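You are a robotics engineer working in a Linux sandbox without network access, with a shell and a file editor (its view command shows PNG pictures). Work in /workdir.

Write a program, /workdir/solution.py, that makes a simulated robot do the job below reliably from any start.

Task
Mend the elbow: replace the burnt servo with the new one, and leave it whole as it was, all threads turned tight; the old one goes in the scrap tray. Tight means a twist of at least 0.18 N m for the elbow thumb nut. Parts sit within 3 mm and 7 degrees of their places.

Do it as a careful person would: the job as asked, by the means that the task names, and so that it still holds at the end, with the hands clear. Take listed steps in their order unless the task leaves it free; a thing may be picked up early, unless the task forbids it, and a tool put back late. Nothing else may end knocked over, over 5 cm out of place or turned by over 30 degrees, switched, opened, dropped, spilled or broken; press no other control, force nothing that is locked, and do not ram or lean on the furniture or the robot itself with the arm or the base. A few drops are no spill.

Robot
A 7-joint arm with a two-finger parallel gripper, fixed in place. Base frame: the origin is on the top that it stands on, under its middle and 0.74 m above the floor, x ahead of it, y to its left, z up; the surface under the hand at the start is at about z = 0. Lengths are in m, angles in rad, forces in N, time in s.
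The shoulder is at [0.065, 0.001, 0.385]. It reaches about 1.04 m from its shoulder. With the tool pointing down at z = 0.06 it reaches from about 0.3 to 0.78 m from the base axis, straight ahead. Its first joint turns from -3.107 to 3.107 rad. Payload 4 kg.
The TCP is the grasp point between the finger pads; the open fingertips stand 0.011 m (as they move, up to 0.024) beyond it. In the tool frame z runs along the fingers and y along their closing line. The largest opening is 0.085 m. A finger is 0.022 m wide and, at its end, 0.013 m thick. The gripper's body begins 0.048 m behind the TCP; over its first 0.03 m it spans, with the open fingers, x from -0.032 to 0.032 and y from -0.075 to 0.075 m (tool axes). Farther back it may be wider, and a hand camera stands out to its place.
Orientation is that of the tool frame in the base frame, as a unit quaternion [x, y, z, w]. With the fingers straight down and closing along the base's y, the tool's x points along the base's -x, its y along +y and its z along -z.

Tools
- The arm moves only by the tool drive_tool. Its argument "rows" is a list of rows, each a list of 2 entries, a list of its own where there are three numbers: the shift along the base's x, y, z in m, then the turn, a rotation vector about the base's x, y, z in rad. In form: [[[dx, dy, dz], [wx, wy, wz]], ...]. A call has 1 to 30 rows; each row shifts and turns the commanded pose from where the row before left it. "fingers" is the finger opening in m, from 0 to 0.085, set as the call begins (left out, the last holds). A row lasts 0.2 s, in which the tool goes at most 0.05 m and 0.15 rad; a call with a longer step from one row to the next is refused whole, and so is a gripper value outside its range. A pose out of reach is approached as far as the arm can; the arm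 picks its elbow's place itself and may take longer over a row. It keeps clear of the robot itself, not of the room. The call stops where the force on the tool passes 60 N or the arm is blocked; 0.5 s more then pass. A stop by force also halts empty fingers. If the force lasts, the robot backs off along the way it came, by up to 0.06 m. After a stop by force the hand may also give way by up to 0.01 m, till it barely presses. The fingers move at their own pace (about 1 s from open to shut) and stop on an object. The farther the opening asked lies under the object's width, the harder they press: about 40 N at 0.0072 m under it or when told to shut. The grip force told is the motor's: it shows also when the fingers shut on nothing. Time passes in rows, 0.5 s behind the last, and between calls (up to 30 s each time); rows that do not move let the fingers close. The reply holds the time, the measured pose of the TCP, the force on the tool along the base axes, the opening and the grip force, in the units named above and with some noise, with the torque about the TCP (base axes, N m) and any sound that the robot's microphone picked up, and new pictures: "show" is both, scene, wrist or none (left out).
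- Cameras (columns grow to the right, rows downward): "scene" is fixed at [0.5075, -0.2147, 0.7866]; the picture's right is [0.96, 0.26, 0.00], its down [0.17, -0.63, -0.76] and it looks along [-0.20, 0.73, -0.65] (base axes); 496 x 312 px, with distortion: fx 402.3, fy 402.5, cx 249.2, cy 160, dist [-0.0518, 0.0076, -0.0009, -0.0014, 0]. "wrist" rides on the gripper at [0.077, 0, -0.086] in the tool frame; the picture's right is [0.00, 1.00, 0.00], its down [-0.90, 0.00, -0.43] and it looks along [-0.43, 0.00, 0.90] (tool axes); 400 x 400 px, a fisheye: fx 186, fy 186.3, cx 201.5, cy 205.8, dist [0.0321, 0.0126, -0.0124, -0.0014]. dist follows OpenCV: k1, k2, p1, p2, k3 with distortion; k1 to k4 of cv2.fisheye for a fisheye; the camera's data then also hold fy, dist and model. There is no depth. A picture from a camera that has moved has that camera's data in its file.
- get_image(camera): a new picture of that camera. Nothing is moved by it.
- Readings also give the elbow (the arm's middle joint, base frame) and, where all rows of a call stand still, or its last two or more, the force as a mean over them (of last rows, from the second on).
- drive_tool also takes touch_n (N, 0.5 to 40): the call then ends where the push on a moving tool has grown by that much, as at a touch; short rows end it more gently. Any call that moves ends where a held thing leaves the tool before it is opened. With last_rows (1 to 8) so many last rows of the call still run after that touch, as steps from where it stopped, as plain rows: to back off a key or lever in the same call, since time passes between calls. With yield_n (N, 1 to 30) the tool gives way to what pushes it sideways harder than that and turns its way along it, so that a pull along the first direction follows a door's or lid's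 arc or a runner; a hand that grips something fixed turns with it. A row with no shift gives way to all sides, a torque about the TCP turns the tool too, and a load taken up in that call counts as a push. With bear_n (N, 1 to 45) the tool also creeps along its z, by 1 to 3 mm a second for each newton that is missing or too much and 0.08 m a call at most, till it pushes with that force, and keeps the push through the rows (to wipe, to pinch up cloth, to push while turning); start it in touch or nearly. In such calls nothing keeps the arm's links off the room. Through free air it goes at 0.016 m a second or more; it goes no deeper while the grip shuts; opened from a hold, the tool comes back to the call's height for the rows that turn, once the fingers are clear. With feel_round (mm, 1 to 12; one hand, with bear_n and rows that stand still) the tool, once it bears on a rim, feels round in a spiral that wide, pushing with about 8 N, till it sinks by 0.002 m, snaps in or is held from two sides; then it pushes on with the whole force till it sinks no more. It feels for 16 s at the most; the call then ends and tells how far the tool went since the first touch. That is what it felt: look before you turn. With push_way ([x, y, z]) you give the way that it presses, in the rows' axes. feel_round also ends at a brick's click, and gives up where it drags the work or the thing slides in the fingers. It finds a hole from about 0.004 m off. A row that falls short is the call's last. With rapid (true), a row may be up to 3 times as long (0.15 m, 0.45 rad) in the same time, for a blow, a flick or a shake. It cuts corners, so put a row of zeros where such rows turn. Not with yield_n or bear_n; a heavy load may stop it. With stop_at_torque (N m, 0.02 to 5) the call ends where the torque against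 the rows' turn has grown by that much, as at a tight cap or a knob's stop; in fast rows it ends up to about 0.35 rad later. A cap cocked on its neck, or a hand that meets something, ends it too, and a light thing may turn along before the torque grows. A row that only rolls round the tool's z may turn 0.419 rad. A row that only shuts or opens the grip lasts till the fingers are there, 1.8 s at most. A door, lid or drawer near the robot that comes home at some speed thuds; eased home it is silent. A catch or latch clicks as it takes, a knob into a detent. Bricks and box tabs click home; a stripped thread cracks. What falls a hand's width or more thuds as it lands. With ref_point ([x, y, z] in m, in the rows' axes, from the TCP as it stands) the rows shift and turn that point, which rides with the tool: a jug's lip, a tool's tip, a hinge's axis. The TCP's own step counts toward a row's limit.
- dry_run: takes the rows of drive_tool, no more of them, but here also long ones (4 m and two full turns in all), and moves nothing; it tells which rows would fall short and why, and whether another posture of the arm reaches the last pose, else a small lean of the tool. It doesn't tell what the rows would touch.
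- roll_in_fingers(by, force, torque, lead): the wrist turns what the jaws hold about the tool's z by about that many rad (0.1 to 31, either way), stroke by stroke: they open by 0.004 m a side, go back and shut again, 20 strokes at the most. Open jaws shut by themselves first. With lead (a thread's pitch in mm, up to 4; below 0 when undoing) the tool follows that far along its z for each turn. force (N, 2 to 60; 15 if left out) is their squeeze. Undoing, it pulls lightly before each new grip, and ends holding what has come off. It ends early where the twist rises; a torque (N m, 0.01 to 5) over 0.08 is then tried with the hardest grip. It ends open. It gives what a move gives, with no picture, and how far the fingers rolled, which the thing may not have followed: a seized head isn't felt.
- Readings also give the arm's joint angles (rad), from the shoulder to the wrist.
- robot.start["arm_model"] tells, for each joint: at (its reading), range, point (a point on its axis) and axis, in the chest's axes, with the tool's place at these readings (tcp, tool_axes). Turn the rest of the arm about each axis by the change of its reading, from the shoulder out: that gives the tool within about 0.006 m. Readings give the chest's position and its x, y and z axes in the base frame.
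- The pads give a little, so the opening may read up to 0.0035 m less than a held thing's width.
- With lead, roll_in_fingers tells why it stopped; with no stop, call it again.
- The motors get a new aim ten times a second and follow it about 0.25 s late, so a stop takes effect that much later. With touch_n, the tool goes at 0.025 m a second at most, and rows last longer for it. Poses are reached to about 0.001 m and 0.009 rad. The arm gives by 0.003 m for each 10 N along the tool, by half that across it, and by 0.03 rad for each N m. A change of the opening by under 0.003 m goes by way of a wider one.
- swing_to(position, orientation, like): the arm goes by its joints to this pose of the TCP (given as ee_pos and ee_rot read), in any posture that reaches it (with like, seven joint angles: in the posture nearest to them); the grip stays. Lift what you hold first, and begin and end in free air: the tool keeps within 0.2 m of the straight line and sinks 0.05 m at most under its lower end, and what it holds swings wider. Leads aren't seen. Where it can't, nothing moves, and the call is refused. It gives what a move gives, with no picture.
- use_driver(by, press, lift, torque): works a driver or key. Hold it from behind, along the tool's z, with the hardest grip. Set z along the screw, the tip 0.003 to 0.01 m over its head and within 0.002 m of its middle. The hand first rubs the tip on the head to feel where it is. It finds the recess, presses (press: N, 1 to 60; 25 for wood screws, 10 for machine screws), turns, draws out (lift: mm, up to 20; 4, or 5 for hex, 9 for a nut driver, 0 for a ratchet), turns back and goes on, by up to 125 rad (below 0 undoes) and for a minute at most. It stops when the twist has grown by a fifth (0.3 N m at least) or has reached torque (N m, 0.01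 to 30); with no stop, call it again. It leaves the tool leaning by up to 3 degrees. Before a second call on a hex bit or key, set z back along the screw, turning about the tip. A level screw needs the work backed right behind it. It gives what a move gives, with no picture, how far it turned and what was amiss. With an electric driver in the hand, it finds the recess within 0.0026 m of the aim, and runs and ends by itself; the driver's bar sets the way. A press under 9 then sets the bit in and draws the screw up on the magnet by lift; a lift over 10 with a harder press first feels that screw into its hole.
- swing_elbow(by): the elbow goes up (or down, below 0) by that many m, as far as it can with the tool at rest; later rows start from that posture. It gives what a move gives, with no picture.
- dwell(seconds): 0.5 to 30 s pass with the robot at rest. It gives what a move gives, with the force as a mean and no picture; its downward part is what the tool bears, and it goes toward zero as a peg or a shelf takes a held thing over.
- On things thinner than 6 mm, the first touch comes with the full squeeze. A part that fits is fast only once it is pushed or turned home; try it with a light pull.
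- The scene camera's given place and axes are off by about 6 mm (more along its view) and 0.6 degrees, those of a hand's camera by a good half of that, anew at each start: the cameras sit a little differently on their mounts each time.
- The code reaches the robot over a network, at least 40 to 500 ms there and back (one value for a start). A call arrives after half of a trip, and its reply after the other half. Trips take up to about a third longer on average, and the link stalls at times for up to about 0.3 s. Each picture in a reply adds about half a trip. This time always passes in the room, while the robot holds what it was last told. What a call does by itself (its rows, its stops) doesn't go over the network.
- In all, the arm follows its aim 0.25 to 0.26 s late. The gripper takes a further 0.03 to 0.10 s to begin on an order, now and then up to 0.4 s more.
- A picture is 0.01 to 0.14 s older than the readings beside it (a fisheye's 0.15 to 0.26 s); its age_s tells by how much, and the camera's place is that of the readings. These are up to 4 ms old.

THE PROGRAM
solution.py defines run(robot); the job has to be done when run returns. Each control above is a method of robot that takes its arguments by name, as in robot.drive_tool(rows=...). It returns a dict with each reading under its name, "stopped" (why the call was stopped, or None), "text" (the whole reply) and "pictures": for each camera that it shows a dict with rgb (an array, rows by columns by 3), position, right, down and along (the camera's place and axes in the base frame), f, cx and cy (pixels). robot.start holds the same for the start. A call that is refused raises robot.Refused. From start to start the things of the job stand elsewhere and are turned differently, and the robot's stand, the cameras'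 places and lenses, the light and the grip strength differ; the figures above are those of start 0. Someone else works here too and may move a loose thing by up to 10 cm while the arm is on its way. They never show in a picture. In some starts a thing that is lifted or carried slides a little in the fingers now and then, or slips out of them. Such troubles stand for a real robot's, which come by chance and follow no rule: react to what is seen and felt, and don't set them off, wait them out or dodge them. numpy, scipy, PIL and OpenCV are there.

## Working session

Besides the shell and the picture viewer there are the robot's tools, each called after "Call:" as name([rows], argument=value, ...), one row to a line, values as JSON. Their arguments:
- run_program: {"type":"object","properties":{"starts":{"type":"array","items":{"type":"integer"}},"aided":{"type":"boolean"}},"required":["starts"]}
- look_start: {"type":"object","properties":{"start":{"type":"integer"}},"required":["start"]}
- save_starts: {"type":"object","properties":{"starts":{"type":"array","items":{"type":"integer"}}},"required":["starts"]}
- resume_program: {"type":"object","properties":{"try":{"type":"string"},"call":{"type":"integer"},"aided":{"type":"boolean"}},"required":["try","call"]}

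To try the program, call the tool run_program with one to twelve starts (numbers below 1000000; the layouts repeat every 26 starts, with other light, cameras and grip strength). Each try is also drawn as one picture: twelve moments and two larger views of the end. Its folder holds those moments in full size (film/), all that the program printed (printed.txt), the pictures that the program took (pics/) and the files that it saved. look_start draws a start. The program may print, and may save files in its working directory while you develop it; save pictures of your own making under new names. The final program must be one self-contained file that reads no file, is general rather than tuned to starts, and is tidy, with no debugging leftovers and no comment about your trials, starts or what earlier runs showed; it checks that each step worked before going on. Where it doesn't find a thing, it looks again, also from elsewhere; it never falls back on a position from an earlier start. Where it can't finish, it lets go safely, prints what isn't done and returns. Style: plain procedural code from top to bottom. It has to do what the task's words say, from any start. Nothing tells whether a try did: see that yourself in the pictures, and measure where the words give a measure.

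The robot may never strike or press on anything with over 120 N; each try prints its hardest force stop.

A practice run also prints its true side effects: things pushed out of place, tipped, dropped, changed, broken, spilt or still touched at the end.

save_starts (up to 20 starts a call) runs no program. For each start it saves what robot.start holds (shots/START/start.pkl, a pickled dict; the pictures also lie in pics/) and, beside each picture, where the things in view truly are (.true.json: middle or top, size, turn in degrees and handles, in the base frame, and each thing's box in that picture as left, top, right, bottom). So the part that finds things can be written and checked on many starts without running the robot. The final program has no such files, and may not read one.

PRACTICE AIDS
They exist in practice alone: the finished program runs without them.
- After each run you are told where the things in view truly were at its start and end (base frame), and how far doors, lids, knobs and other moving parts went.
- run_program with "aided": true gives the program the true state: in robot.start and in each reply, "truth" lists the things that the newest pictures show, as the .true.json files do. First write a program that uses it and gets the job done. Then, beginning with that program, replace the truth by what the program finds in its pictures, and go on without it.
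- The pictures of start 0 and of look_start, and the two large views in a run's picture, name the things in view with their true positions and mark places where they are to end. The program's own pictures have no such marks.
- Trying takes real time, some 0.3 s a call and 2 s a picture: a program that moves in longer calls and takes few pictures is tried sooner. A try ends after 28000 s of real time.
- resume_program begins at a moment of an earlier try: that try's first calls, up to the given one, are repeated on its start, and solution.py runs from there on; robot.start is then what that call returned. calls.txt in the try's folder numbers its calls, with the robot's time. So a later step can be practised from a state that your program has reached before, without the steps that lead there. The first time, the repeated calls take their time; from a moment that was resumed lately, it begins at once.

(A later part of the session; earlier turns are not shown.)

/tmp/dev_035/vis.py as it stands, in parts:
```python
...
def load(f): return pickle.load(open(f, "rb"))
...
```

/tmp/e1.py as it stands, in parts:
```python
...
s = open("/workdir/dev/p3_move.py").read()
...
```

```bash
cd /workdir; cat dev/p5_job.py
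```

```text
# ---------------------------------------------------------------- choosing grips and places

SLACK = 0.017
TRIES = 12
LEANS = np.array([frame(turn=(roll, 0, 0)) @ pointing_down(pitch=pitch)
                  for roll, pitch in grid(np.linspace(-0.7, 0.7, 15), np.linspace(-1.2, 1.2, 25))])
EASY_LEAN = 0.65
NUDGES = [(0, 0), (0.0012, 0), (-0.0012, 0), (0, 0.0012), (0, -0.0012)]


def seat_tool(job, part, grip):
    """The tool's pose that puts a part, held so, on its seat; a nut may be turned any way."""
    turns = np.arange(0, 2 * PI, PI / 12) if part.screwed else [0]
    return min((seat_of(job, part) @ frame(yaw=yaw) @ inverse(grip) for yaw in turns), key=lambda t: abs(twist(t)))


def suits_seat(job, part, grip, width, room):
    """Whether the hand, holding the part so, can bring it to its seat and open there."""
    tool = seat_tool(job, part, grip)
    return (abs(twist(tool)) < MOST_TWIST and tool[2, 2] < -0.99
            and clearance(job, room, tool, points_on(hand_shape(width + SLACK / 2)))[0] > 0)


def fits_round(job, room, tool, opening):
    """Whether the open fingers have room at this pose, and haven't been stopped on the way to it before."""
    blocked = any(distance(tool, old) < 0.008 and abs(tool[:3, 1] @ old[:3, 1]) > 0.95 for old in job.blocked)
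    return not blocked and clearance(job, room, tool, points_on(hand_shape(opening)[:2]))[0] > 0


def tries_at(job, tool):
    return sum(distance(tool, old) < 0.015 and angle(tool, old) < 0.4 for old in job.tried)


def upright_grips(job, part):
    """The ways to grip a part where it stands: a cost, its pose in the tool frame, its width, the opening."""
    room, options = room_among(job, things(job, but=part)), []
    for (yaw, width), spot, pitch, slack in product(part.grips, part.spots, (0, -0.3, 0.3), (SLACK, SLACK / 2)):
        height = part.rise - PAD + 0.011 * abs(pitch)
        tool = within_reach(part.pose @ pointing_down(*spot, height, yaw, pitch) @ frame(z=-PAD))
        grip = inverse(tool) @ part.pose
        gap = clearance(job, room, tool, points_on(hand_shape(width + slack)))[0]
        cost = 30 * max(0.02 - gap, 0) + 2 * abs(pitch) + 4 * abs(grip[1, 2]) + 15 * np.hypot(*spot)
        cost += 0.1 * abs(twist(tool)) + 0.1 * abs(twist(seat_tool(job, part, grip))) + 0.4 * (slack < SLACK)
        cost += 0 if suits_seat(job, part, grip, width, room) else 1
        square = abs(twist(tool)) < MOST_TWIST and abs(grip[1, 2]) < 0.17
        if square and gap > -0.015 and fits_round(job, room, tool, width + slack):
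            options.append((cost, grip, width, width + slack))
    return options


def best_lean(part, grip, hand, most=PI):
    """The lean of the tool, and its cost, that sets a part, held so, on the bench so that it best drops upright."""
    ups, lean = LEANS[:, 2, :3].T, PI - tilt(LEANS)
    drop = np.min(apply(grip, points_on(part.shape)) @ ups, 0) - np.min(hand @ ups, 0)
    left = tilt(LEANS @ grip)
    cost = np.maximum(left, 0.2 + 0.5 * left) + 0.45 * lean ** 2 + 30 * np.maximum(drop, 0) + 9 * (drop > 0.01)
    cost += 99 * (lean > most)
    return LEANS[np.argmin(cost)], cost.min()


def fallen_grips(job, part):
    """The ways to grip a part that has fallen over; those that let the hand turn it farthest up cost least."""
    room, body, options = room_among(job, things(job, but=part)), part.shape[0], []
    skin = np.vstack([at_height(piece.outline, z) for piece in part.shape if piece.z1 > piece.z0
                      for z in np.linspace(piece.z0, piece.z1, 9)])
    floor = apply(part.pose, points_on(part.shape))[:, 2].min()
    uphill = np.arctan2(part.pose[2, 1], part.pose[2, 0]) if part.round else 0
    ways = [part.pose[:3, :3] @ way for way in (UP, -UP, *(frame(yaw=uphill + yaw)[:3, 1] for yaw, _ in part.grips))]
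    for way, spot in product([way for way in ways if abs(way[2]) < 0.72], part.spots):
        upright = pointing_down(*apply(part.pose, [*spot, (body.z0 + body.z1) / 2]), np.arctan2(-way[0], way[1]))
        x, y, _ = apply(inverse(upright) @ part.pose, skin).T
        left, right = np.percentile(y[abs(x) < 0.015], [0, 100])
        upright, width = upright @ frame(y=(left + right) / 2), right - left
        fingers, hand = points_on(hand_shape(width)[:2]), points_on(hand_shape(width + SLACK) + WRIST)
        for pitch, lift in product(np.linspace(-0.6, 0.6, 13), (0, 0.006, 0.012)):
            tool = upright @ frame(turn=(0, pitch, 0)) @ frame(z=-PAD)
            tool = raised(tool, lift + max(floor + 0.003 - apply(tool, np.vstack([fingers, hand]))[:, 2].min(), 0))
            grip = inverse(tool) @ part.pose
            x, y, z = apply(grip, skin).T
            between = y[(abs(x) < 0.009) & (z < finger_reach(width) - 0.002)]
            gap = clearance(job, room, tool, hand)[0]
            if (len(between) > 5 and np.ptp(between) > width - 0.005 and gap > -0.012 and at_ease(job, tool[None])[0]
                    and fits_round(job, room, tool, width + SLACK)):
                cost = 0 if part.shape is BURNT_SERVO else best_lean(part, grip, hand)[1]
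                cost += 0.45 * pitch ** 2 + 0.3 * abs(way[2]) + 0.05 * abs(twist(tool))
                cost += 20 * max(0.01 - gap, 0) + (gap < 0) + 2 * np.hypot(*spot) + 10 * lift
                cost += 40 * (width - np.ptp(between))
                options.append((cost, grip, np.ptp(between), width + SLACK))
    return options


def spots_for(job, posture):
    """Poses of the held part all over the bench; a hand that leans far for it does so in the plane of the arm."""
    tool = posture @ inverse(job.grip)
    if PI - tilt(tool) < EASY_LEAN:
        places = grid(np.arange(-0.45, 0.45, 0.015), np.arange(-0.3, 0.3, 0.01), [0])
        turns = heading(job.aim) - heading(job.jig @ tool) + np.arange(8) * PI / 4
        return job.jig @ spread(places, yaws(turns) @ posture)
    turns = yaws(np.array([0, PI]) - np.arctan2(tool[1, 2], tool[0, 2])) @ frame(*-tool[:2, 3]) @ posture
    ahead = spread(grid(np.arange(0.3, 0.7, 0.01), [0], [0]), turns)
    planes = frame(*FIRST_AXIS) @ yaws(bearing(job.jig) + np.arange(-1, 1, 0.02))
    return np.concatenate(planes[:, None] @ ahead)


def free_spot(job, posture, extra):
    """A pose on the bare bench where the held part can be set down in a posture, with room for some extra points.

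    It lies close by, with room all round, and the way to it leads over the jig as little as may be; or it is None.
    """
    part, here = job.held, job.aim @ job.grip
    known, new_servo = things(job), job.parts[-1]
    if part is not new_servo and on_bench(job, new_servo):
        known.append(([solid(disc(45), 0, 44)], new_servo.pose))
    room = room_among(job, known)
    hand = apply(inverse(job.grip), points_on(hand_shape(job.width + SLACK) + WRIST))
    points = np.vstack([points_on(part.shape), hand, extra])
    spots = spots_for(job, posture)
    tools = spots @ inverse(job.grip)
    usable = (radius(tools) > 0.29) & at_ease(job, tools)
    spots, tools = spots[usable], tools[usable]
    lowest = points[apply(posture, points)[:, 2] < 0.016]
    margin = job.margin[cells_of(job, apply_each(spots, lowest[::3]))[:2]].min(1)
    spots, tools, margin = spots[margin > 0.01], tools[margin > 0.01], margin[margin > 0.01]
    gap = np.concatenate([clearance(job, room, some, points) for some in np.array_split(spots, 10)])
    ways = spots[:, :3, 3] - here[:3, 3]
    over_jig = sum(depth_in(JIG[0], apply(inverse(job.jig), here[:3, 3] + share * ways)) > -0.01
                   for share in np.linspace(0, 1, 20)) / 20
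    spins = abs(twist(tools) - last_joint(job))
    cost = np.linalg.norm(ways[:, :2], axis=1) * (1 + 2 * over_jig) + 0.1 * spins
    cost += 20 * np.maximum(0.03 - gap, 0) + 3 * np.maximum(abs(radius(tools) - 0.51) - 0.16, 0)
    cost += 8 * np.maximum(0.045 - margin, 0) + np.maximum(0.15 - margin, 0)
    return next((spots[k] for k in np.argsort(cost)[:200:10] if gap[k] > 0.004 and can_reach(job, tools[k])), None)


# ---------------------------------------------------------------- handling parts

def fit_in_hand(job, view, grip, leeway):
    pose, share, _ = fit([view], job.held.shape, view.tool @ grip, leeway, axes=view.tool @ frame(z=PAD))
    return inverse(view.tool) @ (by_pins(view, pose) if job.held.shape is HORN else pose), share


def watch(job):
    """Measure how the held part lies in the fingers. False if it has slid, or is gone."""
    if not holds(job):
        return False
    view, before = look(job), job.grip
    sag = 0.04 if len(job.held.shape[0].outline) > 100 else 0.008
    job.grip, share = fit_in_hand(job, view, before, [0.0003, 0.001, 0.002, 0.015, sag, 0.05])
    slides = [frame(*shift) for shift in grid([-0.007, 0, 0.007], [0], [-0.009, -0.003, 0.003, 0.009])]
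    slides += [frame(z=0.02, turn=(0, pitch, 0)) @ frame(z=-0.02) for pitch in (-0.4, -0.25, -0.1, 0.1, 0.25, 0.4)]
    slid, best = max((fit_in_hand(job, view, slide @ before, [0.003, 0.001, 0.003, 0.015, 0.06, 0.05])
                      for slide in slides), key=lambda result: result[1])
    if best > share + 0.15:
        job.grip = slid
    return max(share, best) > 0.45 and distance(job.grip, before) < 0.003 and angle(job.grip, before) < 0.1


def let_go(job):
    """Open the fingers and draw the hand back from the part."""
    part, job.held = job.held, None
    part.pose = tool_pose(job.reply) @ job.grip
    set_fingers(job, job.width + SLACK)
    move(job, job.aim @ frame(z=-0.05), step=0.012)


def note_loss(job):
    """The held part has left the fingers: find where it has come to rest."""
    part, job.held = job.held, None
    part.pose = tool_pose(job.reply) @ job.grip
    rise(job, max(job.aim[2, 3], 0.16))
    set_fingers(job, 0.07)
    find(job, part)


def roll(job, **how):
    take_reply(job, job.robot.roll_in_fingers(**how))
    return job.reply["text"]


def unscrew(job):
    """Turn the nut between the fingers off its stud; False if it isn't held in the end."""
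    return any("come off" in roll(job, by=-31, force=25, torque=0.6, lead=-1) for _ in range(5))


def tighten(job):
    """Run the nut down its stud and give it a last firm turn; False if the twist never rises."""
    if not any("rose to the torque" in roll(job, by=31, force=15, torque=0.25, lead=1) for _ in range(4)):
        return False
    roll(job, by=1, force=15, torque=0.33, lead=1)
    return True


def way_out(job, part):
    """The level shift that brings a part farthest into the open."""
    room, body = room_among(job, things(job, but=part)), points_on(part.shape) + 0.002 * UP
    ways = np.array([[frame(*length * way) @ part.pose for length in (0.01, 0.02, 0.035)] for way in NORMALS])
    margins = np.minimum(job.margin[cells_of(job, ways[..., :3, 3])[:2]] - 0.02, 0.2 - abs(radius(ways) - 0.5))
    gaps = np.minimum(clearance(job, room, ways, body).reshape(margins.shape), margins)
    headroom = clearance(job, room, ways[:, -1], apply(inverse(part.pose), [middle_of(part) + 0.06 * UP]))
    return ways[np.argmax(np.minimum(gaps, 10 * gaps).sum(1) + headroom), -1] @ inverse(part.pose)


def drag(job, part, shift):
    """Press on a part with the shut fingers and slide it over the bench."""
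    room, hand, tip = room_among(job, things(job, but=part)), points_on(hand_shape(0) + WRIST), finger_reach(0)
    body, presses = apply(part.pose, np.vstack([rims_of(piece) for piece in part.shape])), []
    for spot, yaw, pitch in product(part.spots[np.hypot(*part.spots.T) < 0.03], ANGLES, np.linspace(-0.6, 0.6, 5)):
        place = apply(part.pose, [*spot, part.shape[0].z1 / 2])[:2]
        top = body[np.linalg.norm(body[:, :2] - place, axis=1) < 0.024, 2].max()
        tool = within_reach(pointing_down(*place, top + 0.011 * abs(pitch), yaw, pitch) @ frame(z=-tip), (0, 0, tip))
        gap = clearance(job, room, [tool, shift @ tool], hand).min()
        if gap > -0.01 and (at_ease(job, tool[None])[0] if pitch else abs(twist(tool)) < MOST_TWIST):
            cost = 100 * (max(0.01 - gap, 0) + top) + 10 * np.hypot(*spot) + 0.1 * abs(twist(tool)) + abs(pitch)
            presses.append((cost + 0.5 * tries_at(job, tool), tool))
    presses.sort(key=lambda press: press[0])
    set_fingers(job, 0)
    tool = next((tool for _, tool in presses[:40] if can_reach(job, tool)), None)
    if tool is None or on_seat(job, part, part.lead):
        raise RuntimeError(f"the {part.name} is out of the hand's reach")
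    job.tried.append(tool)
    if travel(job, raised(tool, 0.015)):
        move(job, raised(tool, -0.008), step=0.002, touch_n=3)
        move(job, shift @ job.aim, step=0.002, bear_n=6, push_way=[0, 0, -1])
        part.pose = shift @ part.pose
    move(job, raised(job.aim, 0.06), step=0.02)
    set_fingers(job, 0.06)
    relocate(job, part)


def close_in(job, part):
    """Bring the open fingers round the part, looking at it on the way. False if they don't get there."""
    options = (fallen_grips if has_fallen(part) else upright_grips)(job, part)
    options = sorted(options, key=lambda option: option[0] + 0.5 * tries_at(job, part.pose @ inverse(option[1])))[:40]
    option = next((option for option in options if can_reach(job, part.pose @ inverse(option[1]))), None)
    if option is None:
        if not (part.shape is BURNT_SERVO and in_tray(job, part)):
            drag(job, part, way_out(job, part))
        return False
    _, job.grip, job.width, opening = option
    job.tried.append(part.pose @ inverse(job.grip))
    set_fingers(job, opening)
    views = []
    for height in (0.06, 0):
        was, tool = part.pose, raised(part.pose @ inverse(job.grip), height)
        if height:
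            arrived = travel(job, tool)
        else:
            arrived = move(job, tool, step=0.004, touch_n=4) or distance(job.aim, tool) < 0.003
        views.append(look(job))
        seen = confirm(job, part, views[-1:]) or height > 0 and not has_fallen(part) and search(job, part, views)
        unmoved = seen and distance(was, part.pose) < (0.015 if height else 0.004) and angle(was, part.pose) < 0.3
        if not (arrived and unmoved):
            if unmoved and not on_seat(job, part, part.lead):
                job.blocked.append(raised(tool, -height))
            rise(job, tool[2, 3] + 0.06)
            if not seen:
                find(job, part)
            return False
    return confirm(job, part, views)


def grasp(job, part):
    """Grip the part, unscrewing it if need be; stand it up instead if it must stand and has fallen. True if held."""
    if part.pose is None:
        find(job, part)
    if not close_in(job, part):
        return False
    job.grip, part.placed = inverse(tool_pose(job.reply)) @ part.pose, False
    threaded = part.screwed and on_seat(job, part, part.lead)
    if threaded and not unscrew(job):
        rise(job, job.aim[2, 3] + 0.06)
        return False
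    set_fingers(job, 0)
    job.held = part
    if not holds(job):
        job.blocked += [] if on_seat(job, part, part.lead) else [job.aim]
        let_go(job)
        return False
    if has_fallen(part) and part.shape is not BURNT_SERVO:
        put_down(job)
        return False
    leeway = [0.0003, 0.0015, 0.003 if threaded else 0.001, 0.02, 0.01, 0.08]
    job.grip, _ = fit_in_hand(job, look(job), job.grip, leeway)
    return True


def landing(job, most):
    """The posture in which the held part can be set down, the hand leaning so far at most, and its drop to upright."""
    if not leans(job.grip):
        return np.eye(4), np.eye(4)
    body, hand = points_on(job.held.shape), points_on(hand_shape(job.width + SLACK) + WRIST)
    posture = best_lean(job.held, job.grip, hand, most)[0] @ job.grip
    posture[:3, 3] -= apply(posture, job.held.middle)
    posture[2, 3] -= apply(posture, np.vstack([body, apply(inverse(job.grip), hand)]))[:, 2].min()
    foot, axis = min(apply(posture, body), key=lambda point: point[2]), np.cross(posture[:3, 2], UP)
    drop = turned_about(foot, axis / max(np.linalg.norm(axis), 1e-6) * tilt(posture))
    return posture, inverse(posture) @ drop @ posture


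def place_for(job):
    """Where to set the held part down so that it can be gripped again, and its pose once it has dropped upright."""
    part, (yaw, width) = job.held, job.held.grips[0]
    tool = inverse(job.grip) if part.screwed and not leans(job.grip) else pointing_down(z=part.rise, yaw=yaw)
    needs = np.vstack([points_on(part.shape), apply(tool, points_on(hand_shape(width + SLACK)[:-1]))])
    for most in (PI, EASY_LEAN, 0.33):
        posture, drop = landing(job, most)
        spot = free_spot(job, posture, apply(drop, needs))
        if spot is not None:
            return spot, spot @ drop
    raise RuntimeError(f"there is no room on the bench for the {part.name}")


def put_down(job):
    """Set the held part on the bare bench, as nearly upright as the hand can turn it, and see how it stands."""
    part, upright = job.held, not leans(job.grip)
    for _ in range(TRIES):
        if not holds(job):
            return note_loss(job)
        spot, rest = place_for(job)
        if travel(job, raised(spot @ inverse(job.grip), 0.025)):
            if upright:
                watch(job)
            tool = spot @ inverse(job.grip)
            if holds(job):
                move(job, raised(tool, -0.012), step=0.002, touch_n=2.5)
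            if holds(job) and job.aim[2, 3] < tool[2, 3] + 0.012:
                let_go(job)
                part.pose = rest
                return relocate(job, part) if upright else find(job, part)
        if holds(job):
            job.unknown[footprint(job, apply(spot, points_on(part.shape)))] = 0.1
    raise RuntimeError(f"the {part.name} can't be set down")


def takes_thread(job):
    """Give the held nut a first turn while bearing on it, and try with a light pull whether its thread has taken."""
    take_reply(job, job.robot.drive_tool(rows=[[[0, 0, 0], [0, 0, -0.2]]] * 10, bear_n=5))
    pressed = job.aim
    move(job, raised(pressed, 0.006), step=0.001, touch_n=8)
    return holds(job) and distance(job.aim, pressed) < 0.0015


def insert(job):
    """Lower the held part onto its seat. False if it has slid in the fingers or doesn't go in."""
    part = job.held
    if not (suits_seat(job, part, job.grip, job.width, room_among(job, things(job)))
            and travel(job, raised(seat_tool(job, part, job.grip), part.lead + 0.012))):
        return False
    for nudge in NUDGES:
        if not watch(job):
            return False
        tool = seat_tool(job, part, job.grip) @ frame(*nudge)
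        for height in (0.007, 0.003):
            move(job, raised(tool, part.lead + height), step=0.003, touch_n=4)
        lowest = job.aim[2, 3]
        for force in (4, 8):
            move(job, raised(tool, -0.005), step=0.001, touch_n=force)
            lowest = min(lowest, job.aim[2, 3])
        if not holds(job):
            return False
        if takes_thread(job) if part.screwed else lowest < tool[2, 3] + 0.002:
            return True
        move(job, raised(job.aim, tool[2, 3] + part.lead + 0.012 - job.aim[2, 3]), step=0.003, touch_n=15)
    return False


# ---------------------------------------------------------------- the steps of the job

def take_off(job, part):
    """Take a part off the jig and leave it on the bench."""
    for _ in range(TRIES):
        if not on_bench(job, part) and grasp(job, part):
            put_down(job)
        if on_bench(job, part):
            return
    raise RuntimeError(f"the {part.name} doesn't come off")


def in_tray(job, part):
    if part.pose is None or job.tray is None:
        return False
    return np.all(np.abs(apply(inverse(job.tray), middle_of(part))) < [0.06, 0.045, 0.035])


def tray_tool(job):
    """The tool's pose that sets the held part in the middle of the tray, the fingers along its long side."""
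    tool = landing(job, 0.01)[0] @ inverse(job.grip)
    across = np.arctan2(tool[1, 1], tool[0, 1])
    tools = [job.tray @ frame(z=0.004, yaw=yaw - across) @ tool for yaw in (0, PI)]
    return within_reach(min(tools, key=lambda tool: abs(twist(tool))), job.grip[:3, 3])


def lay_in_tray(job):
    """Set the held part down in the tray, after seeing from close by that the tray still stands there."""
    part = job.held
    for _ in range(TRIES):
        was = job.tray
        arrived = travel(job, raised(tray_tool(job), 0.07))
        if not holds(job):
            return note_loss(job)
        view = look(job)
        paint(view.clear, view, apply(view.tool @ job.grip, points_on(part.shape)), 0)
        if not sight_tray(job, [view]):
            find_tray(job)
        elif arrived and distance(was, job.tray) < 0.02:
            tool = tray_tool(job)
            move(job, raised(tool, 0.05))
            move(job, raised(tool, -0.015), step=0.003, touch_n=2.5)
            if job.aim[2, 3] < tool[2, 3] + 0.02:
                let_go(job)
                if tilt(part.pose) < 0.5:
                    part.pose = frame(*part.pose[:2, 3], job.tray[2, 3] + 0.004, yaw_of(part.pose))
                views, part.placed = [look(job)], True
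                return sight_tray(job, views) and (confirm(job, part, views) or search(job, part, views))
    raise RuntimeError("the scrap tray can't be reached")


def scrap(job, part):
    """Take the burnt servo out and leave it in the tray."""
    for _ in range(TRIES):
        if not in_tray(job, part) and grasp(job, part):
            lay_in_tray(job)
        if in_tray(job, part):
            return
    raise RuntimeError(f"the {part.name} doesn't get into the tray")


def fit_on_seat(job):
    """Set the held part on its seat, turn it tight if it is a nut, and see that it sits well."""
    part = job.held
    if not insert(job):
        return put_down(job)
    tight = not part.screwed or tighten(job)
    let_go(job)
    views = [look(job)]
    if not (confirm(job, part, views, seat_of(job, part)) or confirm(job, part, views)):
        find(job, part)
    part.placed = tight and on_seat(job, part, 0.002)


def put_on(job, part):
    """Take a part from the bench and fit it."""
    for _ in range(TRIES):
        if not part.placed and grasp(job, part):
            fit_on_seat(job)
        if part.placed:
            return
    raise RuntimeError(f"the {part.name} doesn't go onto its seat")


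def check_tray(job, part):
    """See that the burnt servo still lies in the tray, and put it back if not. If it fell in, set it down anew."""
    find_tray(job)
    if not confirm(job, part, [look(job)]):
        find(job, part)
    for _ in range(4):
        if not part.placed and grasp(job, part):
            lay_in_tray(job)
    scrap(job, part)


def attempt(job, step, part):
    """Do a step that takes a part off. If the part falls out of sight or reach, it is left to be fetched later."""
    try:
        step(job, part)
    except RuntimeError:
        if job.held or on_seat(job, part, part.lead):
            raise


def mend(job):
    """Do what is still to be done of the job."""
    *nuts, bridge, forearm, horn, burnt_servo, new_servo = job.parts
    if not all(part.placed for part in (*nuts, new_servo)):
        for part in (*nuts, bridge, forearm, horn):
            attempt(job, take_off, part)
        for part in (*nuts, bridge, forearm, horn):
            take_off(job, part)
    attempt(job, scrap, burnt_servo)
    for part in (new_servo, horn, forearm, bridge, *nuts):
        put_on(job, part)
    check_tray(job, burnt_servo)


def stand_back(job):
    """Leave the hand open and empty, well over the bench."""
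    if job.held and holds(job):
        try:
            put_down(job)
        except (RuntimeError, job.robot.Refused):
            if job.held:
                move(job, at_level(job.aim, 0), step=0.004, touch_n=3)
    if job.held:
        let_go(job)
    rise(job, 0.25)


def report(job, trouble):
    *upper, burnt_servo, new_servo = job.parts
    undone = [] if in_tray(job, burnt_servo) else ["put the burnt servo in the scrap tray"]
    undone += [f"fit the {part.name}" for part in (new_servo, *upper[::-1]) if not part.placed]
    print(f"Stopped, as {trouble}. Not done: {'; '.join(undone) or 'the last look into the tray'}.")


def run(robot):
    job = SimpleNamespace(robot=robot, parts=new_parts(), mount=np.zeros(6), jig=None, tray=None, held=None,
                          tried=[], blocked=[])
    take_reply(job, robot.start)
    try:
        survey(job)
        try:
            mend(job)
        except (RuntimeError, robot.Refused) as trouble:
            print(f"Going over it once more, as {trouble}.")
            stand_back(job)
            mend(job)
        print("Done: the new servo is in, both nuts are tight, and the burnt servo is in the tray.")
    except (RuntimeError, robot.Refused) as trouble:
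        report(job, trouble)
    stand_back(job)
```

```bash
cd /workdir; cat dev/wrap.py; cat dev/all.py; cat dev/odd.py; cat dev/span.py; ls runs/035_start207 runs/035_start215 | head -30
```

```text
# ================================================================ dev wrapper
import pickle as _pk, time as _tm, traceback as _tb
np.set_printoptions(suppress=True, linewidth=250)
_L = SimpleNamespace(f=None, n=0, depth=0, job=None, truth={}, pics=0)
def _log(*a):
    print("  " * _L.depth + " ".join(str(x) for x in a), file=_L.f, flush=True)
def _rel(T):
    if T is None: return None
    if _L.job is not None and _L.job.jig is not None: T = inverse(_L.job.jig) @ T
    return "(%.1f %.1f %.1f y%.1f t%.1f)" % (*(T[:3, 3] * 1000), np.degrees(yaw_of(T)), np.degrees(np.arccos(min(1, abs(T[2, 2])))))
class _Proxy:
    def __init__(s, r): s.r, s.start, s.Refused = r, r.start, r.Refused
    def __getattr__(s, name):
        def call(**k):
            r = getattr(s.r, name)(**k); _L.n += 1
            if name == "dry_run":
                if "fall short" in r["text"]: _log("#%d dry" % _L.n, r["text"][:200].replace("\n", " "))
                return r
            skip = ("t:", "ee_", "contact_f", "wrist_t", "gripper_w", "grip_f", "joint a", "elbow:", "chest", "joints allow", "stopped", "stops so", "truth")
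            ex = " | ".join(l for l in r["text"].split("\n") if not l.startswith(skip))
            o = {a: (round(b, 4) if isinstance(b, float) else b) for a, b in k.items() if a != "rows"}
            _log("#%d t%.0f" % (_L.n, r["t"]), name[:5], len(k.get("rows", [])), o or "", _rel(tool_pose(r)), "F", r["contact_force"], "w%.1f" % (r["gripper_width"] * 1000), "q7 %.2f el %.2f" % (r["joint angles"][6], r["elbow"][2]), "STOP " + r["stopped"][:70] if r["stopped"] else "", ex[:260] if "show" not in k else "")
            if r.get("pictures"):
                j = _L.job
                _pk.dump({**r, "_state": dict(mount=j.mount, jig=j.jig, tray=j.tray, held=j.held and j.held.name, grip=getattr(j, "grip", None), width=getattr(j, "width", None), poses={p.name: p.pose for p in j.parts})}, open("c%03d.pkl" % _L.n, "wb"))
                _L.truth = r.get("truth", [])
            return r
        return call
def _true(part):
    key = "nut" if part.screwed else part.name
    c = [t for t in _L.truth if key in t["name"] and "centre" in t]
    if not c: return ""
    off = {"horn": (0, 0, -.01), "forearm": (-.015, 0, -.012), "bridge": (0, 0, -.005), "nut": (0, 0, -.0075)}.get(key, (0, 0, -.022))
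    ref = part.pose if part.pose is not None and part is not _L.job.held else tool_pose(_L.job.reply)
    t = min(c, key=lambda t: np.linalg.norm(np.array(t["centre"]) - ref[:3, 3]))
    return "TRUE " + _rel(frame(*t["centre"], np.radians(t["yaw"])) @ frame(*off) if t["tilt"] < 4 else frame(*t["centre"])) + " tilt %d" % t["tilt"]
def _trace(name, enter=True):
    fn = globals()[name]
    def g(job, *a, **k):
        _L.job = job
        part = a[0] if a and hasattr(a[0], "name") else job.held
        if enter: _log(">", name, part.name if part else ""); _L.depth += 1
        t0 = _tm.process_time(); _L.shares = []; _L.results = []
        try: res = fn(job, *a, **k)
        except RuntimeError as e: _log("< RuntimeError", e); raise
        finally: _L.depth -= enter
        if name in ("confirm", "search", "find"): _log("<", name, part.name, res, _rel(part.pose), _true(part), "shares", _L.shares)
        elif name in ("watch", "grasp") and hasattr(job, "grip"): _log("<", name, res, "grip", np.round(job.grip[:3, 3] * 1000, 1), np.round(np.degrees(job.grip[:2, 2]), 1), _rel(tool_pose(job.reply) @ job.grip), _true(part) if name == "watch" else "", "shares", _L.shares[:1], max(_L.shares[1:] or [0]))
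        elif name == "pose_from": _log("<", name, part.name, _rel(res), "tilt %.0f" % np.degrees(tilt(res)) if res is not None else "", _true(part), [np.round([r[1], np.degrees(tilt(r[0]))], 2).tolist() for r in sorted(_L.results, key=lambda r: -r[1])[:1]], "guess", np.round(a[2][:3], 4).tolist())
        elif name == "glimpse": _log("<", name, part.name, _rel(res))
        elif name == "free_spot": _log("<", name, part.name, _rel(res))
        elif name == "calibrate": _log("<", name, res, _L.shares, np.round(job.mount * 1000, 1), np.round(job.jig[:3, 3] * 1000, 1), np.round(np.degrees(yaw_of(job.jig)), 1))
        elif name == "sight_tray": _log("<", name, res, _rel(job.tray), _L.shares)
        elif name == "insert": _log("<", name, res, _rel(tool_pose(job.reply) @ job.grip))
        elif name == "survey": _pk.dump({k: v for k, v in vars(job).items() if k != "robot"}, open("survey.pkl", "wb"))
        return res
    globals()[name] = g
for _n in ("survey", "take_off", "scrap", "put_on", "grasp", "put_down", "insert", "find", "find_tray", "note_loss", "lay_in_tray", "check_tray", "drag", "look_round", "stand_back"): _trace(_n)
for _n in ("confirm", "search", "watch", "free_spot", "calibrate", "sight_tray", "pose_from", "glimpse"): _trace(_n, False)
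_lk = likelihood
def likelihood(job, *a):
    r = _lk(job, *a); _L.results.append(r); return r
_fit = fit
def fit(*a, **k):
    r = _fit(*a, **k); _L.shares = getattr(_L, "shares", []) + [round(float(r[1]), 2)]; return r
_run = run
def run(robot):
    _L.f = open("log.txt", "w")
    try: _run(_Proxy(robot))
    except Exception: _log(_tb.format_exc()); print(_tb.format_exc()[-700:])
    print("calls", _L.n, "cpu %.0f" % _tm.process_time())
import glob as _g
for _f in sorted(_g.glob('/workdir/dev/p[0-9]_*.py')) + ['/workdir/dev/tools.py']: exec(compile(open(_f).read(), _f, 'exec'))
"""odd.py RUNPREFIX : unusual events in the logs"""
import sys, re, glob
for d in sorted(glob.glob(f"/workdir/runs/{sys.argv[1]}*")):
    L = open(d + "/log.txt").read().split("\n"); print("=====", d.split("/")[-1]); step = ""; last = ""; shown = None; n = 0
    for l in L:
        s = l.strip()
        if l.startswith("> "): step = s; 
        if s.startswith("#"): last = s.split()[0]
        if s.startswith("> insert"): n = 0
        if s.startswith("< watch") : n += 1
        odd = (" False" in s and s.startswith("<")) or s.startswith(("> find", "> note_loss", "Traceback", "< find")) or "Error" in s or (s.startswith("> put_down") and "put_on" in step)
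        odd |= s.startswith("< search") and "survey" not in step and "scrap" not in step
        odd |= "STOP" in s and not any(k in s for k in ("force on the tool changed", "come off", "rose to the torque"))
        odd |= bool(re.search("sound|thud|crack|click|heard", s))
        odd |= s.startswith("< insert True") and n > 1
        odd |= "STOP" in s and "'touch_n': 15" in s
        if s.startswith("#") and " F [" in s:
            F = [float(x) for x in s.split(" F [")[1].split("]")[0].split(",")]
            odd |= max(map(abs, F)) > 12
        if odd:
            if shown != step: print(step); shown = step
            print("   ", last if not s.startswith("#") else "", s[:int(sys.argv[2]) if len(sys.argv) > 2 else 210])
"""span.py RUN FROM TO [width]: a stretch of a log"""
import sys, re
a, b = int(sys.argv[2]), int(sys.argv[3]); W = int(sys.argv[4]) if len(sys.argv) > 4 else 170; n = 0
for l in open(f"/workdir/runs/{sys.argv[1]}/log.txt"):
    s = l.strip()
    if s.startswith("#"): n = int(s.split()[0][1:])
    if a <= n <= b and " swing " not in s:
        print(re.sub(r"np.float64|shares.*| guess.*|mean force.*|drive |'|STOP stopped in row|the force on the tool changed.*|F \[-?[01]\.\d, -?[01]\.\d, -?[01]\.\d\] ", "", s)[:W])
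runs/035_start207:
calls.txt
film
film.png
log.txt
pics
printed.txt
solution.py

runs/035_start215:
c002.pkl
c004.pkl
c006.pkl
c008.pkl
c010.pkl
c012.pkl
c014.pkl
c020.pkl
c022.pkl
c027.pkl
c033.pkl
c037.pkl
c043.pkl
c045.pkl
c050.pkl
c059.pkl
c063.pkl
c069.pkl
c071.pkl
c073.pkl
```

```bash
cd /workdir; cat runs/035_start207/log.txt | cut -c1-400; cat runs/035_start207/calls.txt | cut -c1-300; python3 - <<'E'
import pickle,glob,numpy as np
np.set_printoptions(suppress=True,precision=2,linewidth=200)
for f in sorted(glob.glob('runs/035_start215/c*.pkl')):
    r=pickle.load(open(f,'rb'))
    print(f[-8:],np.array(r['joint angles']),np.array(r['elbow']),np.array(r['ee_pos']))
E
```

```text
> survey 
  #1 t1 drive 1 {'fingers': 0.085} (-10.2 459.6 288.5 y-0.0 t0.0) F [0.0, -0.9, 0.3] w85.1 q7 1.35 el 0.76  mean force: [0.15, -0.08, 0.33]
  #2 t2 drive 2  (-10.2 459.7 288.8 y-0.0 t0.0) F [0.3, -0.6, 0.2] w85.1 q7 1.35 el 0.76 STOP stopped in row 1: the arm was blocked (arm near the robot's body); the 
  < RuntimeError the hand can't rise
> stand_back 
1 0.8 s drive_tool
2 1.5 s drive_tool
c002.pkl [ 2.09 -0.76  1.4   1.75  0.74  1.56  2.38] [ 0.21 -0.24  0.69] [ 0.43 -0.02  0.39]
c004.pkl [ 2.77 -0.65  2.01  1.52  0.59  1.34  1.09] [ 0.3  -0.07  0.72] [0.51 0.15 0.35]
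c006.pkl [ 2.89 -0.54  2.29  1.51  0.42  1.28 -0.33] [ 0.27 -0.04  0.75] [0.51 0.15 0.35]
c008.pkl [ 2.88 -0.55  2.28  1.52  0.43  1.27 -1.9 ] [ 0.27 -0.04  0.75] [0.51 0.15 0.35]
c010.pkl [ 2.97 -0.81  2.39  1.75  0.7   0.87 -2.13] [ 0.36 -0.03  0.68] [0.51 0.16 0.17]
c012.pkl [ 2.79 -0.95  1.98  1.74  0.96  1.14 -0.78] [ 0.38 -0.1   0.64] [0.5  0.16 0.2 ]
c014.pkl [ 2.75 -1.2   1.78  1.77  1.23  1.31  0.62] [ 0.42 -0.14  0.54] [0.51 0.16 0.16]
c020.pkl [ 2.99 -0.78  2.56  1.65  0.52  0.88  0.15] [ 0.35 -0.03  0.69] [0.54 0.12 0.18]
c022.pkl [ 2.91 -0.94  2.41  1.7   0.81  0.84 -0.08] [ 0.39 -0.06  0.64] [0.54 0.12 0.12]
c027.pkl [ 2.68 -1.38  1.66  1.69  1.38  1.46  2.71] [ 0.44 -0.18  0.47] [0.54 0.12 0.13]
c033.pkl [ 2.49 -1.39  1.92  1.74  1.45  1.21  1.32] [ 0.4  -0.24  0.47] [0.55 0.01 0.05]
c037.pkl [ 2.48 -1.35  1.88  1.75  1.4   1.24  1.33] [ 0.39 -0.24  0.48] [0.55 0.01 0.08]
c043.pkl [ 3.04 -0.77  2.35  1.81  0.71  0.87 -0.23] [ 0.35 -0.02  0.69] [0.47 0.19 0.18]
c045.pkl [ 3.02 -0.93  2.3   1.85  0.95  0.83 -0.44] [ 0.39 -0.02  0.64] [0.47 0.2  0.12]
c050.pkl [ 2.82 -1.36  1.66  1.85  1.39  1.43  2.57] [ 0.45 -0.12  0.48] [0.47 0.19 0.13]
c059.pkl [ 3.06 -1.63  1.62  1.78  1.64  1.53 -2.33] [ 0.48 -0.02  0.37] [0.44 0.29 0.05]
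c063.pkl [ 3.06 -1.58  1.6   1.78  1.58  1.54 -2.33] [ 0.48 -0.02  0.39] [0.44 0.29 0.08]
c069.pkl [ 3.04 -0.77  2.52  1.75  0.58  0.82 -1.58] [ 0.35 -0.01  0.69] [0.51 0.16 0.17]
c071.pkl [ 2.98 -0.94  2.4   1.77  0.87  0.79 -1.82] [ 0.39 -0.04  0.64] [0.51 0.16 0.11]
c073.pkl [ 2.98 -0.94  2.4   1.77  0.87  0.8  -1.82] [ 0.39 -0.04  0.64] [0.51 0.16 0.11]
c082.pkl [ 3.06 -1.23  2.5   1.13  0.73  0.99 -2.96] [ 0.46 -0.02  0.53] [0.67 0.14 0.05]
c086.pkl [ 3.05 -1.19  2.48  1.14  0.72  1.03 -2.96] [ 0.45 -0.02  0.54] [0.67 0.14 0.08]
c092.pkl [ 3.05 -0.91  2.39  1.58  0.73  0.94 -0.12] [ 0.39 -0.01  0.65] [0.54 0.19 0.16]
c094.pkl [ 3.04 -1.04  2.35  1.61  0.92  0.89 -0.27] [ 0.42 -0.02  0.6 ] [0.54 0.19 0.1 ]
c096.pkl [ 3.04 -1.04  2.35  1.62  0.92  0.89 -0.27] [ 0.42 -0.02  0.6 ] [0.54 0.19 0.1 ]
c106.pkl [ 3.07 -1.04  2.34  2.32  1.64  0.67 -1.28] [ 0.42 -0.01  0.6 ] [0.33 0.16 0.05]
c110.pkl [ 2.97 -1.06  2.16  2.33  1.54  0.81 -1.21] [ 0.42 -0.05  0.6 ] [0.33 0.17 0.07]
c116.pkl [ 3.05 -0.81  2.52  1.77  0.66  0.77 -0.86] [ 0.36 -0.01  0.68] [0.51 0.16 0.14]
c118.pkl [ 2.98 -1.    2.4   1.79  0.97  0.77 -1.1 ] [ 0.41 -0.04  0.62] [0.51 0.16 0.08]
c120.pkl [ 2.98 -1.    2.4   1.79  0.97  0.77 -1.1 ] [ 0.41 -0.04  0.62] [0.51 0.16 0.08]
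c133.pkl [ 2.57 -0.92  2.68  1.99  0.94  0.45 -1.4 ] [ 0.35 -0.17  0.64] [ 0.47 -0.08  0.05]
c137.pkl [ 2.49 -0.9   2.54  2.    0.99  0.56 -1.46] [ 0.33 -0.19  0.65] [ 0.47 -0.08  0.08]
c144.pkl [ 3.02 -0.85  2.51  1.81  0.73  0.73 -1.7 ] [ 0.37 -0.02  0.67] [0.5  0.15 0.12]
c146.pkl [ 2.96 -1.04  2.4   1.82  1.04  0.74 -1.94] [ 0.42 -0.05  0.6 ] [0.5  0.15 0.06]
c148.pkl [ 2.97 -1.03  2.4   1.82  1.04  0.74 -1.95] [ 0.42 -0.04  0.6 ] [0.5  0.15 0.06]
c152.pkl [ 3.06 -1.44  1.63  1.3   1.42  1.56 -1.81] [ 0.48 -0.02  0.45] [0.58 0.27 0.14]
c154.pkl [ 3.06 -1.44  1.63  1.3   1.42  1.56 -1.81] [ 0.48 -0.02  0.45] [0.58 0.27 0.14]
c156.pkl [ 3.06 -1.44  1.63  1.3   1.42  1.56 -1.81] [ 0.48 -0.02  0.45] [0.58 0.27 0.14]
c158.pkl [ 3.06 -1.44  1.63  1.3   1.42  1.56 -1.81] [ 0.48 -0.02  0.45] [0.58 0.27 0.14]
c160.pkl [ 3.06 -1.44  1.63  1.3   1.42  1.56 -1.81] [ 0.48 -0.02  0.45] [0.58 0.27 0.14]
c162.pkl [ 3.06 -1.44  1.63  1.3   1.42  1.56 -1.81] [ 0.48 -0.02  0.45] [0.58 0.27 0.14]
c164.pkl [ 3.06 -1.44  1.63  1.3   1.42  1.56 -1.81] [ 0.48 -0.02  0.45] [0.58 0.27 0.14]
c166.pkl [ 3.06 -1.44  1.63  1.3   1.42  1.56 -1.81] [ 0.48 -0.02  0.45] [0.58 0.27 0.14]
c168.pkl [ 3.06 -1.44  1.63  1.3   1.42  1.56 -1.81] [ 0.48 -0.02  0.45] [0.58 0.27 0.14]
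c170.pkl [ 3.06 -1.44  1.63  1.3   1.42  1.56 -1.81] [ 0.48 -0.02  0.45] [0.58 0.27 0.14]
c172.pkl [ 3.06 -1.44  1.63  1.3   1.42  1.56 -1.81] [ 0.48 -0.02  0.45] [0.58 0.27 0.14]
c174.pkl [ 3.06 -1.44  1.63  1.3   1.42  1.56 -1.81] [ 0.48 -0.02  0.45] [0.58 0.27 0.14]
c252.pkl [ 3.06 -0.86  2.39  1.62  0.68  0.65  0.07] [ 0.38 -0.01  0.66] [0.58 0.27 0.18]
c267.pkl [ 2.07 -0.16  2.19  1.96  0.14  1.09  1.46] [ 0.1  -0.05  0.8 ] [ 0.38 -0.05  0.35]
c272.pkl [ 2.94 -0.85  2.36  1.82  0.81  0.82  1.36] [ 0.37 -0.05  0.67] [0.49 0.15 0.15]
c276.pkl [ 3.01 -0.87  2.53  1.59  0.61  0.88 -0.45] [ 0.38 -0.02  0.66] [0.56 0.14 0.15]
c280.pkl [ 3.01 -0.74  2.73  1.81  0.45  0.68 -2.37] [ 0.34 -0.02  0.7 ] [0.51 0.09 0.14]
c283.pkl [ 2.1  -0.16  2.23  1.95  0.14  1.1  -1.68] [ 0.11 -0.04  0.8 ] [ 0.38 -0.06  0.35]
c301.pkl [ 2.56 -0.7   2.7   2.35  1.1   0.31 -0.31] [ 0.3  -0.13  0.71] [ 0.36 -0.05  0.1 ]
c303.pkl [ 2.45 -0.97  2.54  2.35  1.73  0.49 -0.9 ] [ 0.34 -0.2   0.63] [ 0.36 -0.05  0.04]
c305.pkl [ 2.45 -0.97  2.54  2.35  1.73  0.49 -0.9 ] [ 0.34 -0.2   0.63] [ 0.36 -0.05  0.04]
c310.pkl [ 2.96 -0.96  2.4   1.83  0.96  0.74 -1.89] [ 0.4  -0.05  0.63] [0.5  0.15 0.09]
c317.pkl [ 2.91 -0.96  2.3   1.82  0.97  0.84 -1.9 ] [ 0.4  -0.06  0.63] [0.5  0.15 0.12]
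c324.pkl [ 2.71 -0.8   2.87  1.98  0.49  0.43 -0.99] [ 0.34 -0.11  0.68] [ 0.47 -0.08  0.08]
c326.pkl [ 2.6  -0.99  2.71  1.97  1.02  0.43 -1.48] [ 0.37 -0.16  0.62] [ 0.47 -0.08  0.03]
c328.pkl [ 2.6  -0.99  2.71  1.97  1.02  0.43 -1.48] [ 0.37 -0.16  0.62] [ 0.47 -0.08  0.03]
c333.pkl [ 2.93 -1.01  2.28  1.77  1.    0.87 -1.15] [ 0.41 -0.06  0.61] [0.51 0.16 0.1 ]
c340.pkl [ 2.89 -0.96  2.22  1.78  0.96  0.92 -1.12] [ 0.4  -0.07  0.63] [0.51 0.16 0.13]
c348.pkl [ 3.06 -0.9   2.33  2.32  1.42  0.61 -1.09] [ 0.39 -0.01  0.65] [0.33 0.17 0.09]
c350.pkl [ 2.99 -1.22  2.22  2.31  1.74  0.86 -1.31] [ 0.45 -0.05  0.53] [0.33 0.17 0.02]
c352.pkl [ 2.99 -1.22  2.22  2.31  1.74  0.86 -1.31] [ 0.45 -0.05  0.53] [0.33 0.17 0.02]
c357.pkl [ 2.9  -1.19  1.99  1.61  1.17  1.16 -0.41] [ 0.44 -0.08  0.55] [0.54 0.19 0.12]
c364.pkl [ 2.9  -1.15  1.96  1.6   1.14  1.21 -0.4 ] [ 0.44 -0.08  0.56] [0.54 0.2  0.14]
c371.pkl [ 3.04 -1.19  2.45  1.13  0.74  1.07  0.18] [ 0.45 -0.02  0.55] [0.67 0.14 0.09]
c373.pkl [ 3.03 -1.3   2.42  1.12  0.85  1.01  0.12] [ 0.47 -0.03  0.5 ] [0.67 0.14 0.03]
c375.pkl [ 3.03 -1.3   2.42  1.12  0.85  1.01  0.12] [ 0.47 -0.03  0.5 ] [0.67 0.14 0.03]
c380.pkl [ 2.84 -1.04  2.05  1.76  1.07  1.07  1.17] [ 0.41 -0.09  0.6 ] [0.51 0.16 0.14]
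c387.pkl [ 2.81 -1.03  2.01  1.76  1.05  1.11  1.19] [ 0.4  -0.1   0.61] [0.51 0.16 0.16]
c394.pkl [ 2.79 -0.93  2.62  1.73  0.7   0.68 -0.59] [ 0.38 -0.1   0.64] [0.55 0.01 0.09]
c396.pkl [ 2.76 -1.09  2.55  1.72  0.96  0.65 -0.79] [ 0.41 -0.13  0.58] [0.55 0.01 0.03]
c398.pkl [ 2.76 -1.09  2.55  1.72  0.96  0.65 -0.79] [ 0.41 -0.13  0.58] [0.55 0.01 0.03]
c403.pkl [ 2.86 -0.94  2.31  1.68  0.85  0.93 -0.65] [ 0.39 -0.08  0.64] [0.54 0.12 0.14]
c416.pkl [ 2.7  -1.18  1.79  1.67  1.19  1.34 -0.36] [ 0.42 -0.15  0.55] [0.54 0.12 0.17]
c424.pkl [ 3.06 -1.46  1.59  1.77  1.47  1.53 -0.76] [ 0.48 -0.02  0.43] [0.44 0.29 0.12]
c434.pkl [ 3.06 -1.38  1.64  1.77  1.39  1.46  1.62] [ 0.47 -0.02  0.47] [0.44 0.29 0.14]
c443.pkl [ 3.06 -1.52  1.63  1.78  1.54  1.5  -2.34] [ 0.48 -0.02  0.41] [0.44 0.29 0.09]
c445.pkl [ 3.06 -1.72  1.61  1.78  1.72  1.56 -2.34] [ 0.48 -0.02  0.34] [0.44 0.29 0.03]
c447.pkl [ 3.06 -1.72  1.61  1.78  1.72  1.56 -2.34] [ 0.48 -0.02  0.34] [0.44 0.29 0.03]
c452.pkl [ 2.82 -1.5   1.48  1.85  1.47  1.63 -1.02] [ 0.46 -0.12  0.42] [0.47 0.19 0.14]
c465.pkl [ 2.83 -1.17  1.76  1.81  1.2   1.32 -0.23] [ 0.43 -0.11  0.55] [0.47 0.19 0.17]
c477.pkl [ 2.   -0.19  2.09  1.95  0.19  1.1  -0.16] [ 0.11 -0.06  0.8 ] [ 0.39 -0.06  0.35]
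c478.pkl [ 2.   -0.19  2.09  1.95  0.19  1.1  -0.16] [ 0.11 -0.06  0.8 ] [ 0.39 -0.06  0.35]
```

```bash
cd /workdir; python3 - <<'E'
import pickle,glob,numpy as np
np.set_printoptions(suppress=True,precision=2,linewidth=200)
for f in sorted(glob.glob('shots/*/start.pkl'),key=lambda s:int(s.split('/')[1])):
    r=pickle.load(open(f,'rb'))
    print(f.split('/')[1],np.array(r['joint angles']),np.array(r['elbow']),np.array(r['ee_pos']),np.array(r['ee_rot']))
print(r['arm_model'])
E
```

```text
0 [ 1.68  0.41 -0.2   1.41  0.08  1.33  1.26] [0.05 0.17 0.77] [-0.05  0.46  0.39] [0. 1. 0. 0.]
1 [ 0.77  0.26 -0.12  1.64  0.03  1.25  2.25] [0.14 0.07 0.79] [0.32 0.31 0.38] [0. 1. 0. 0.]
2 [-0.38  0.7  -0.98  1.5   0.6   1.26  2.46] [ 0.31 -0.1   0.71] [0.54 0.09 0.31] [0. 1. 0. 0.]
3 [-0.08  0.48 -0.75  1.41  0.33  1.38  2.46] [ 0.25 -0.02  0.76] [0.49 0.18 0.39] [0. 1. 0. 0.]
4 [ 0.88  0.52 -0.16  1.51  0.09  1.11  2.09] [0.2  0.15 0.75] [0.33 0.41 0.3 ] [0. 1. 0. 0.]
5 [-0.11  0.27  0.51  1.63 -0.13  1.28 -2.5 ] [ 0.17 -0.02  0.79] [ 0.42 -0.19  0.39] [0. 1. 0. 0.]
6 [-0.23  0.51 -0.84  1.45  0.38  1.35  2.51] [ 0.25 -0.05  0.75] [0.5  0.13 0.38] [0. 1. 0. 0.]
7 [ 0.12  0.5  -0.56  1.57  0.28  1.15  2.41] [0.26 0.02 0.76] [0.47 0.21 0.32] [0. 1. 0. 0.]
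8 [ 0.18  0.48  0.67  1.39 -0.3   1.37 -2.65] [0.26 0.03 0.76] [ 0.53 -0.11  0.38] [0. 1. 0. 0.]
9 [ 0.99  0.45 -0.11  1.56  0.05  1.14  2.03] [0.17 0.15 0.76] [0.28 0.41 0.32] [0. 1. 0. 0.]
10 [-1.35  0.35  0.07  1.52 -0.02  1.28 -1.71] [ 0.08 -0.14  0.78] [ 0.14 -0.44  0.38] [0. 1. 0. 0.]
11 [ 1.59  0.34 -0.09  1.63  0.03  1.17  1.45] [0.06 0.14 0.78] [0.02 0.43 0.35] [0. 1. 0. 0.]
12 [-0.76  0.43 -1.32  1.71  0.43  1.34  2.5 ] [ 0.18 -0.12  0.77] [0.42 0.06 0.39] [0. 1. 0. 0.]
13 [ 1.42  0.51 -0.13  1.48  0.07  1.16  1.58] [0.1  0.2  0.75] [0.09 0.49 0.32] [0. 1. 0. 0.]
14 [-0.37  0.49  0.37  1.45 -0.18  1.23 -2.38] [ 0.24 -0.07  0.76] [ 0.46 -0.28  0.34] [0. 1. 0. 0.]
15 [-1.32  0.42  0.06  1.68 -0.03  1.04 -1.75] [ 0.1  -0.17  0.77] [ 0.15 -0.43  0.3 ] [0. 1. 0. 0.]
16 [ 1.29  0.38 -0.08  1.59  0.03  1.18  1.76] [0.11 0.15 0.78] [0.16 0.43 0.35] [0. 1. 0. 0.]
17 [ 0.22  0.59 -0.49  1.36  0.28  1.25  2.41] [0.28 0.05 0.74] [0.51 0.25 0.33] [0. 1. 0. 0.]
18 [ 0.7   0.24 -0.12  1.62  0.03  1.28  2.31] [0.14 0.06 0.79] [0.34 0.29 0.39] [0. 1. 0. 0.]
19 [-0.27  0.43  0.5   1.39 -0.21  1.37 -2.37] [ 0.23 -0.05  0.76] [ 0.45 -0.26  0.39] [0. 1. 0. 0.]
20 [-0.02  0.5   0.64  1.43 -0.3   1.31 -2.46] [ 0.27 -0.01  0.75] [ 0.51 -0.2   0.36] [0. 1. 0. 0.]
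21 [ 1.67  0.49 -0.24  1.56  0.13  1.1   1.2 ] [0.05 0.2  0.76] [-0.06  0.46  0.31] [0. 1. 0. 0.]
22 [ 0.38  0.3   0.78  1.67 -0.22  1.26 -2.69] [0.18 0.04 0.79] [ 0.45 -0.08  0.38] [-0.  1.  0.  0.]
23 [ 0.67  0.56 -0.2   1.48  0.12  1.11  2.25] [0.24 0.13 0.74] [0.41 0.36 0.29] [0. 1. 0. 0.]
24 [-0.88  0.46  0.07  1.65 -0.04  1.03 -2.19] [ 0.17 -0.15  0.76] [ 0.34 -0.36  0.29] [0. 1. 0. 0.]
25 [ 0.33  0.68 -0.41  1.29  0.27  1.22  2.39] [0.31 0.08 0.71] [0.52 0.29 0.3 ] [0. 1. 0. 0.]
26 [ 1.45  0.41 -0.21  1.51  0.09  1.23  1.43] [0.08 0.17 0.77] [0.05 0.46 0.36] [ 0.02  1.   -0.    0.  ]
27 [-0.79  0.74 -1.27  1.61  0.73  1.34  2.56] [ 0.25 -0.21  0.7 ] [ 0.5  -0.03  0.32] [0. 1. 0. 0.]
28 [ 0.13  0.55  0.77  1.48 -0.39  1.27 -2.45] [0.28 0.02 0.74] [ 0.52 -0.16  0.34] [-0.  1.  0.  0.]
29 [ 1.15  0.37 -0.11  1.62  0.04  1.16  1.87] [0.13 0.14 0.78] [0.21 0.41 0.34] [0. 1. 0. 0.]
30 [-0.05  0.42 -0.65  1.76  0.29  1.05  2.44] [ 0.23 -0.01  0.77] [0.43 0.17 0.31] [0. 1. 0. 0.]
31 [-0.97  0.32  0.07  1.62 -0.02  1.21 -2.1 ] [ 0.13 -0.11  0.78] [ 0.28 -0.36  0.36] [0. 1. 0. 0.]
32 [ 0.17  0.57  0.78  1.52 -0.42  1.22 -2.46] [0.29 0.04 0.73] [ 0.52 -0.15  0.31] [-0.  1.  0.  0.]
33 [-0.21  0.52  0.48  1.49 -0.25  1.19 -2.42] [ 0.27 -0.05  0.75] [ 0.49 -0.24  0.32] [0. 1. 0. 0.]
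34 [-0.52  0.51  0.24  1.57 -0.13  1.08 -2.36] [ 0.24 -0.11  0.75] [ 0.44 -0.3   0.29] [0. 1. 0. 0.]
35 [ 1.06  0.38 -0.13  1.67  0.05  1.1   1.94] [0.14 0.13 0.78] [0.23 0.4  0.32] [0. 1. 0. 0.]
36 [-1.58  0.39  0.07  1.49 -0.03  1.27 -1.49] [ 0.05 -0.16  0.77] [ 0.03 -0.46  0.37] [0. 1. 0. 0.]
37 [ 0.83  0.29 -0.08  1.6   0.02  1.25  2.23] [0.14 0.08 0.79] [0.32 0.33 0.38] [0. 1. 0. 0.]
38 [ 0.27  0.34  0.72  1.68 -0.24  1.22 -2.64] [0.2  0.03 0.78] [ 0.46 -0.1   0.36] [0. 1. 0. 0.]
39 [ 1.3   0.58  0.1   1.39 -0.06  1.18  1.95] [0.13 0.22 0.74] [0.23 0.49 0.31] [0. 1. 0. 0.]
{'at': [1.29783, 0.57997, 0.1021, 1.38963, -0.06056, 1.17513, 1.95267], 'range': [[-3.05433, 3.05433], [-2.19911, 2.19911], [-3.05433, 3.05433], [0.03491, 2.53073], [-3.05433, 3.05433], [-2.04204, 2.04204], [-3.05433, 3.05433]], 'point': [[0.06, 0.0, -0.1283], [0.0652, -0.0014, 0.0], [0.1024, 0.1078, 0.176], [0.1275, 0.2211, 0.3517], [0.1932, 0.4018, 0.271], [0.2295, 0.4926, 0.2302], [0.2293, 0.4926, 0.0627]], 'axis': [[0.0, 0.0, 1.0], [-0.963, 0.2696, 0.0], [-0.1477, -0.5276, -0.8365], [-0.935, 0.3504, -0.0559], [-0.3439, -0.8563, 0.3854], [-0.9279, 0.3727, 0.0001], [0.0, -0.0001, 1.0]], 'slides': [False, False, False, False, False, False, False], 'tcp': [0.2293, 0.4926, -0.0793], 'tool_axes': [[-1.0, 0.0, 0.0], [0.0, 1.0, 0.0001], [0.0, 0.0001, -1.0]]}
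```

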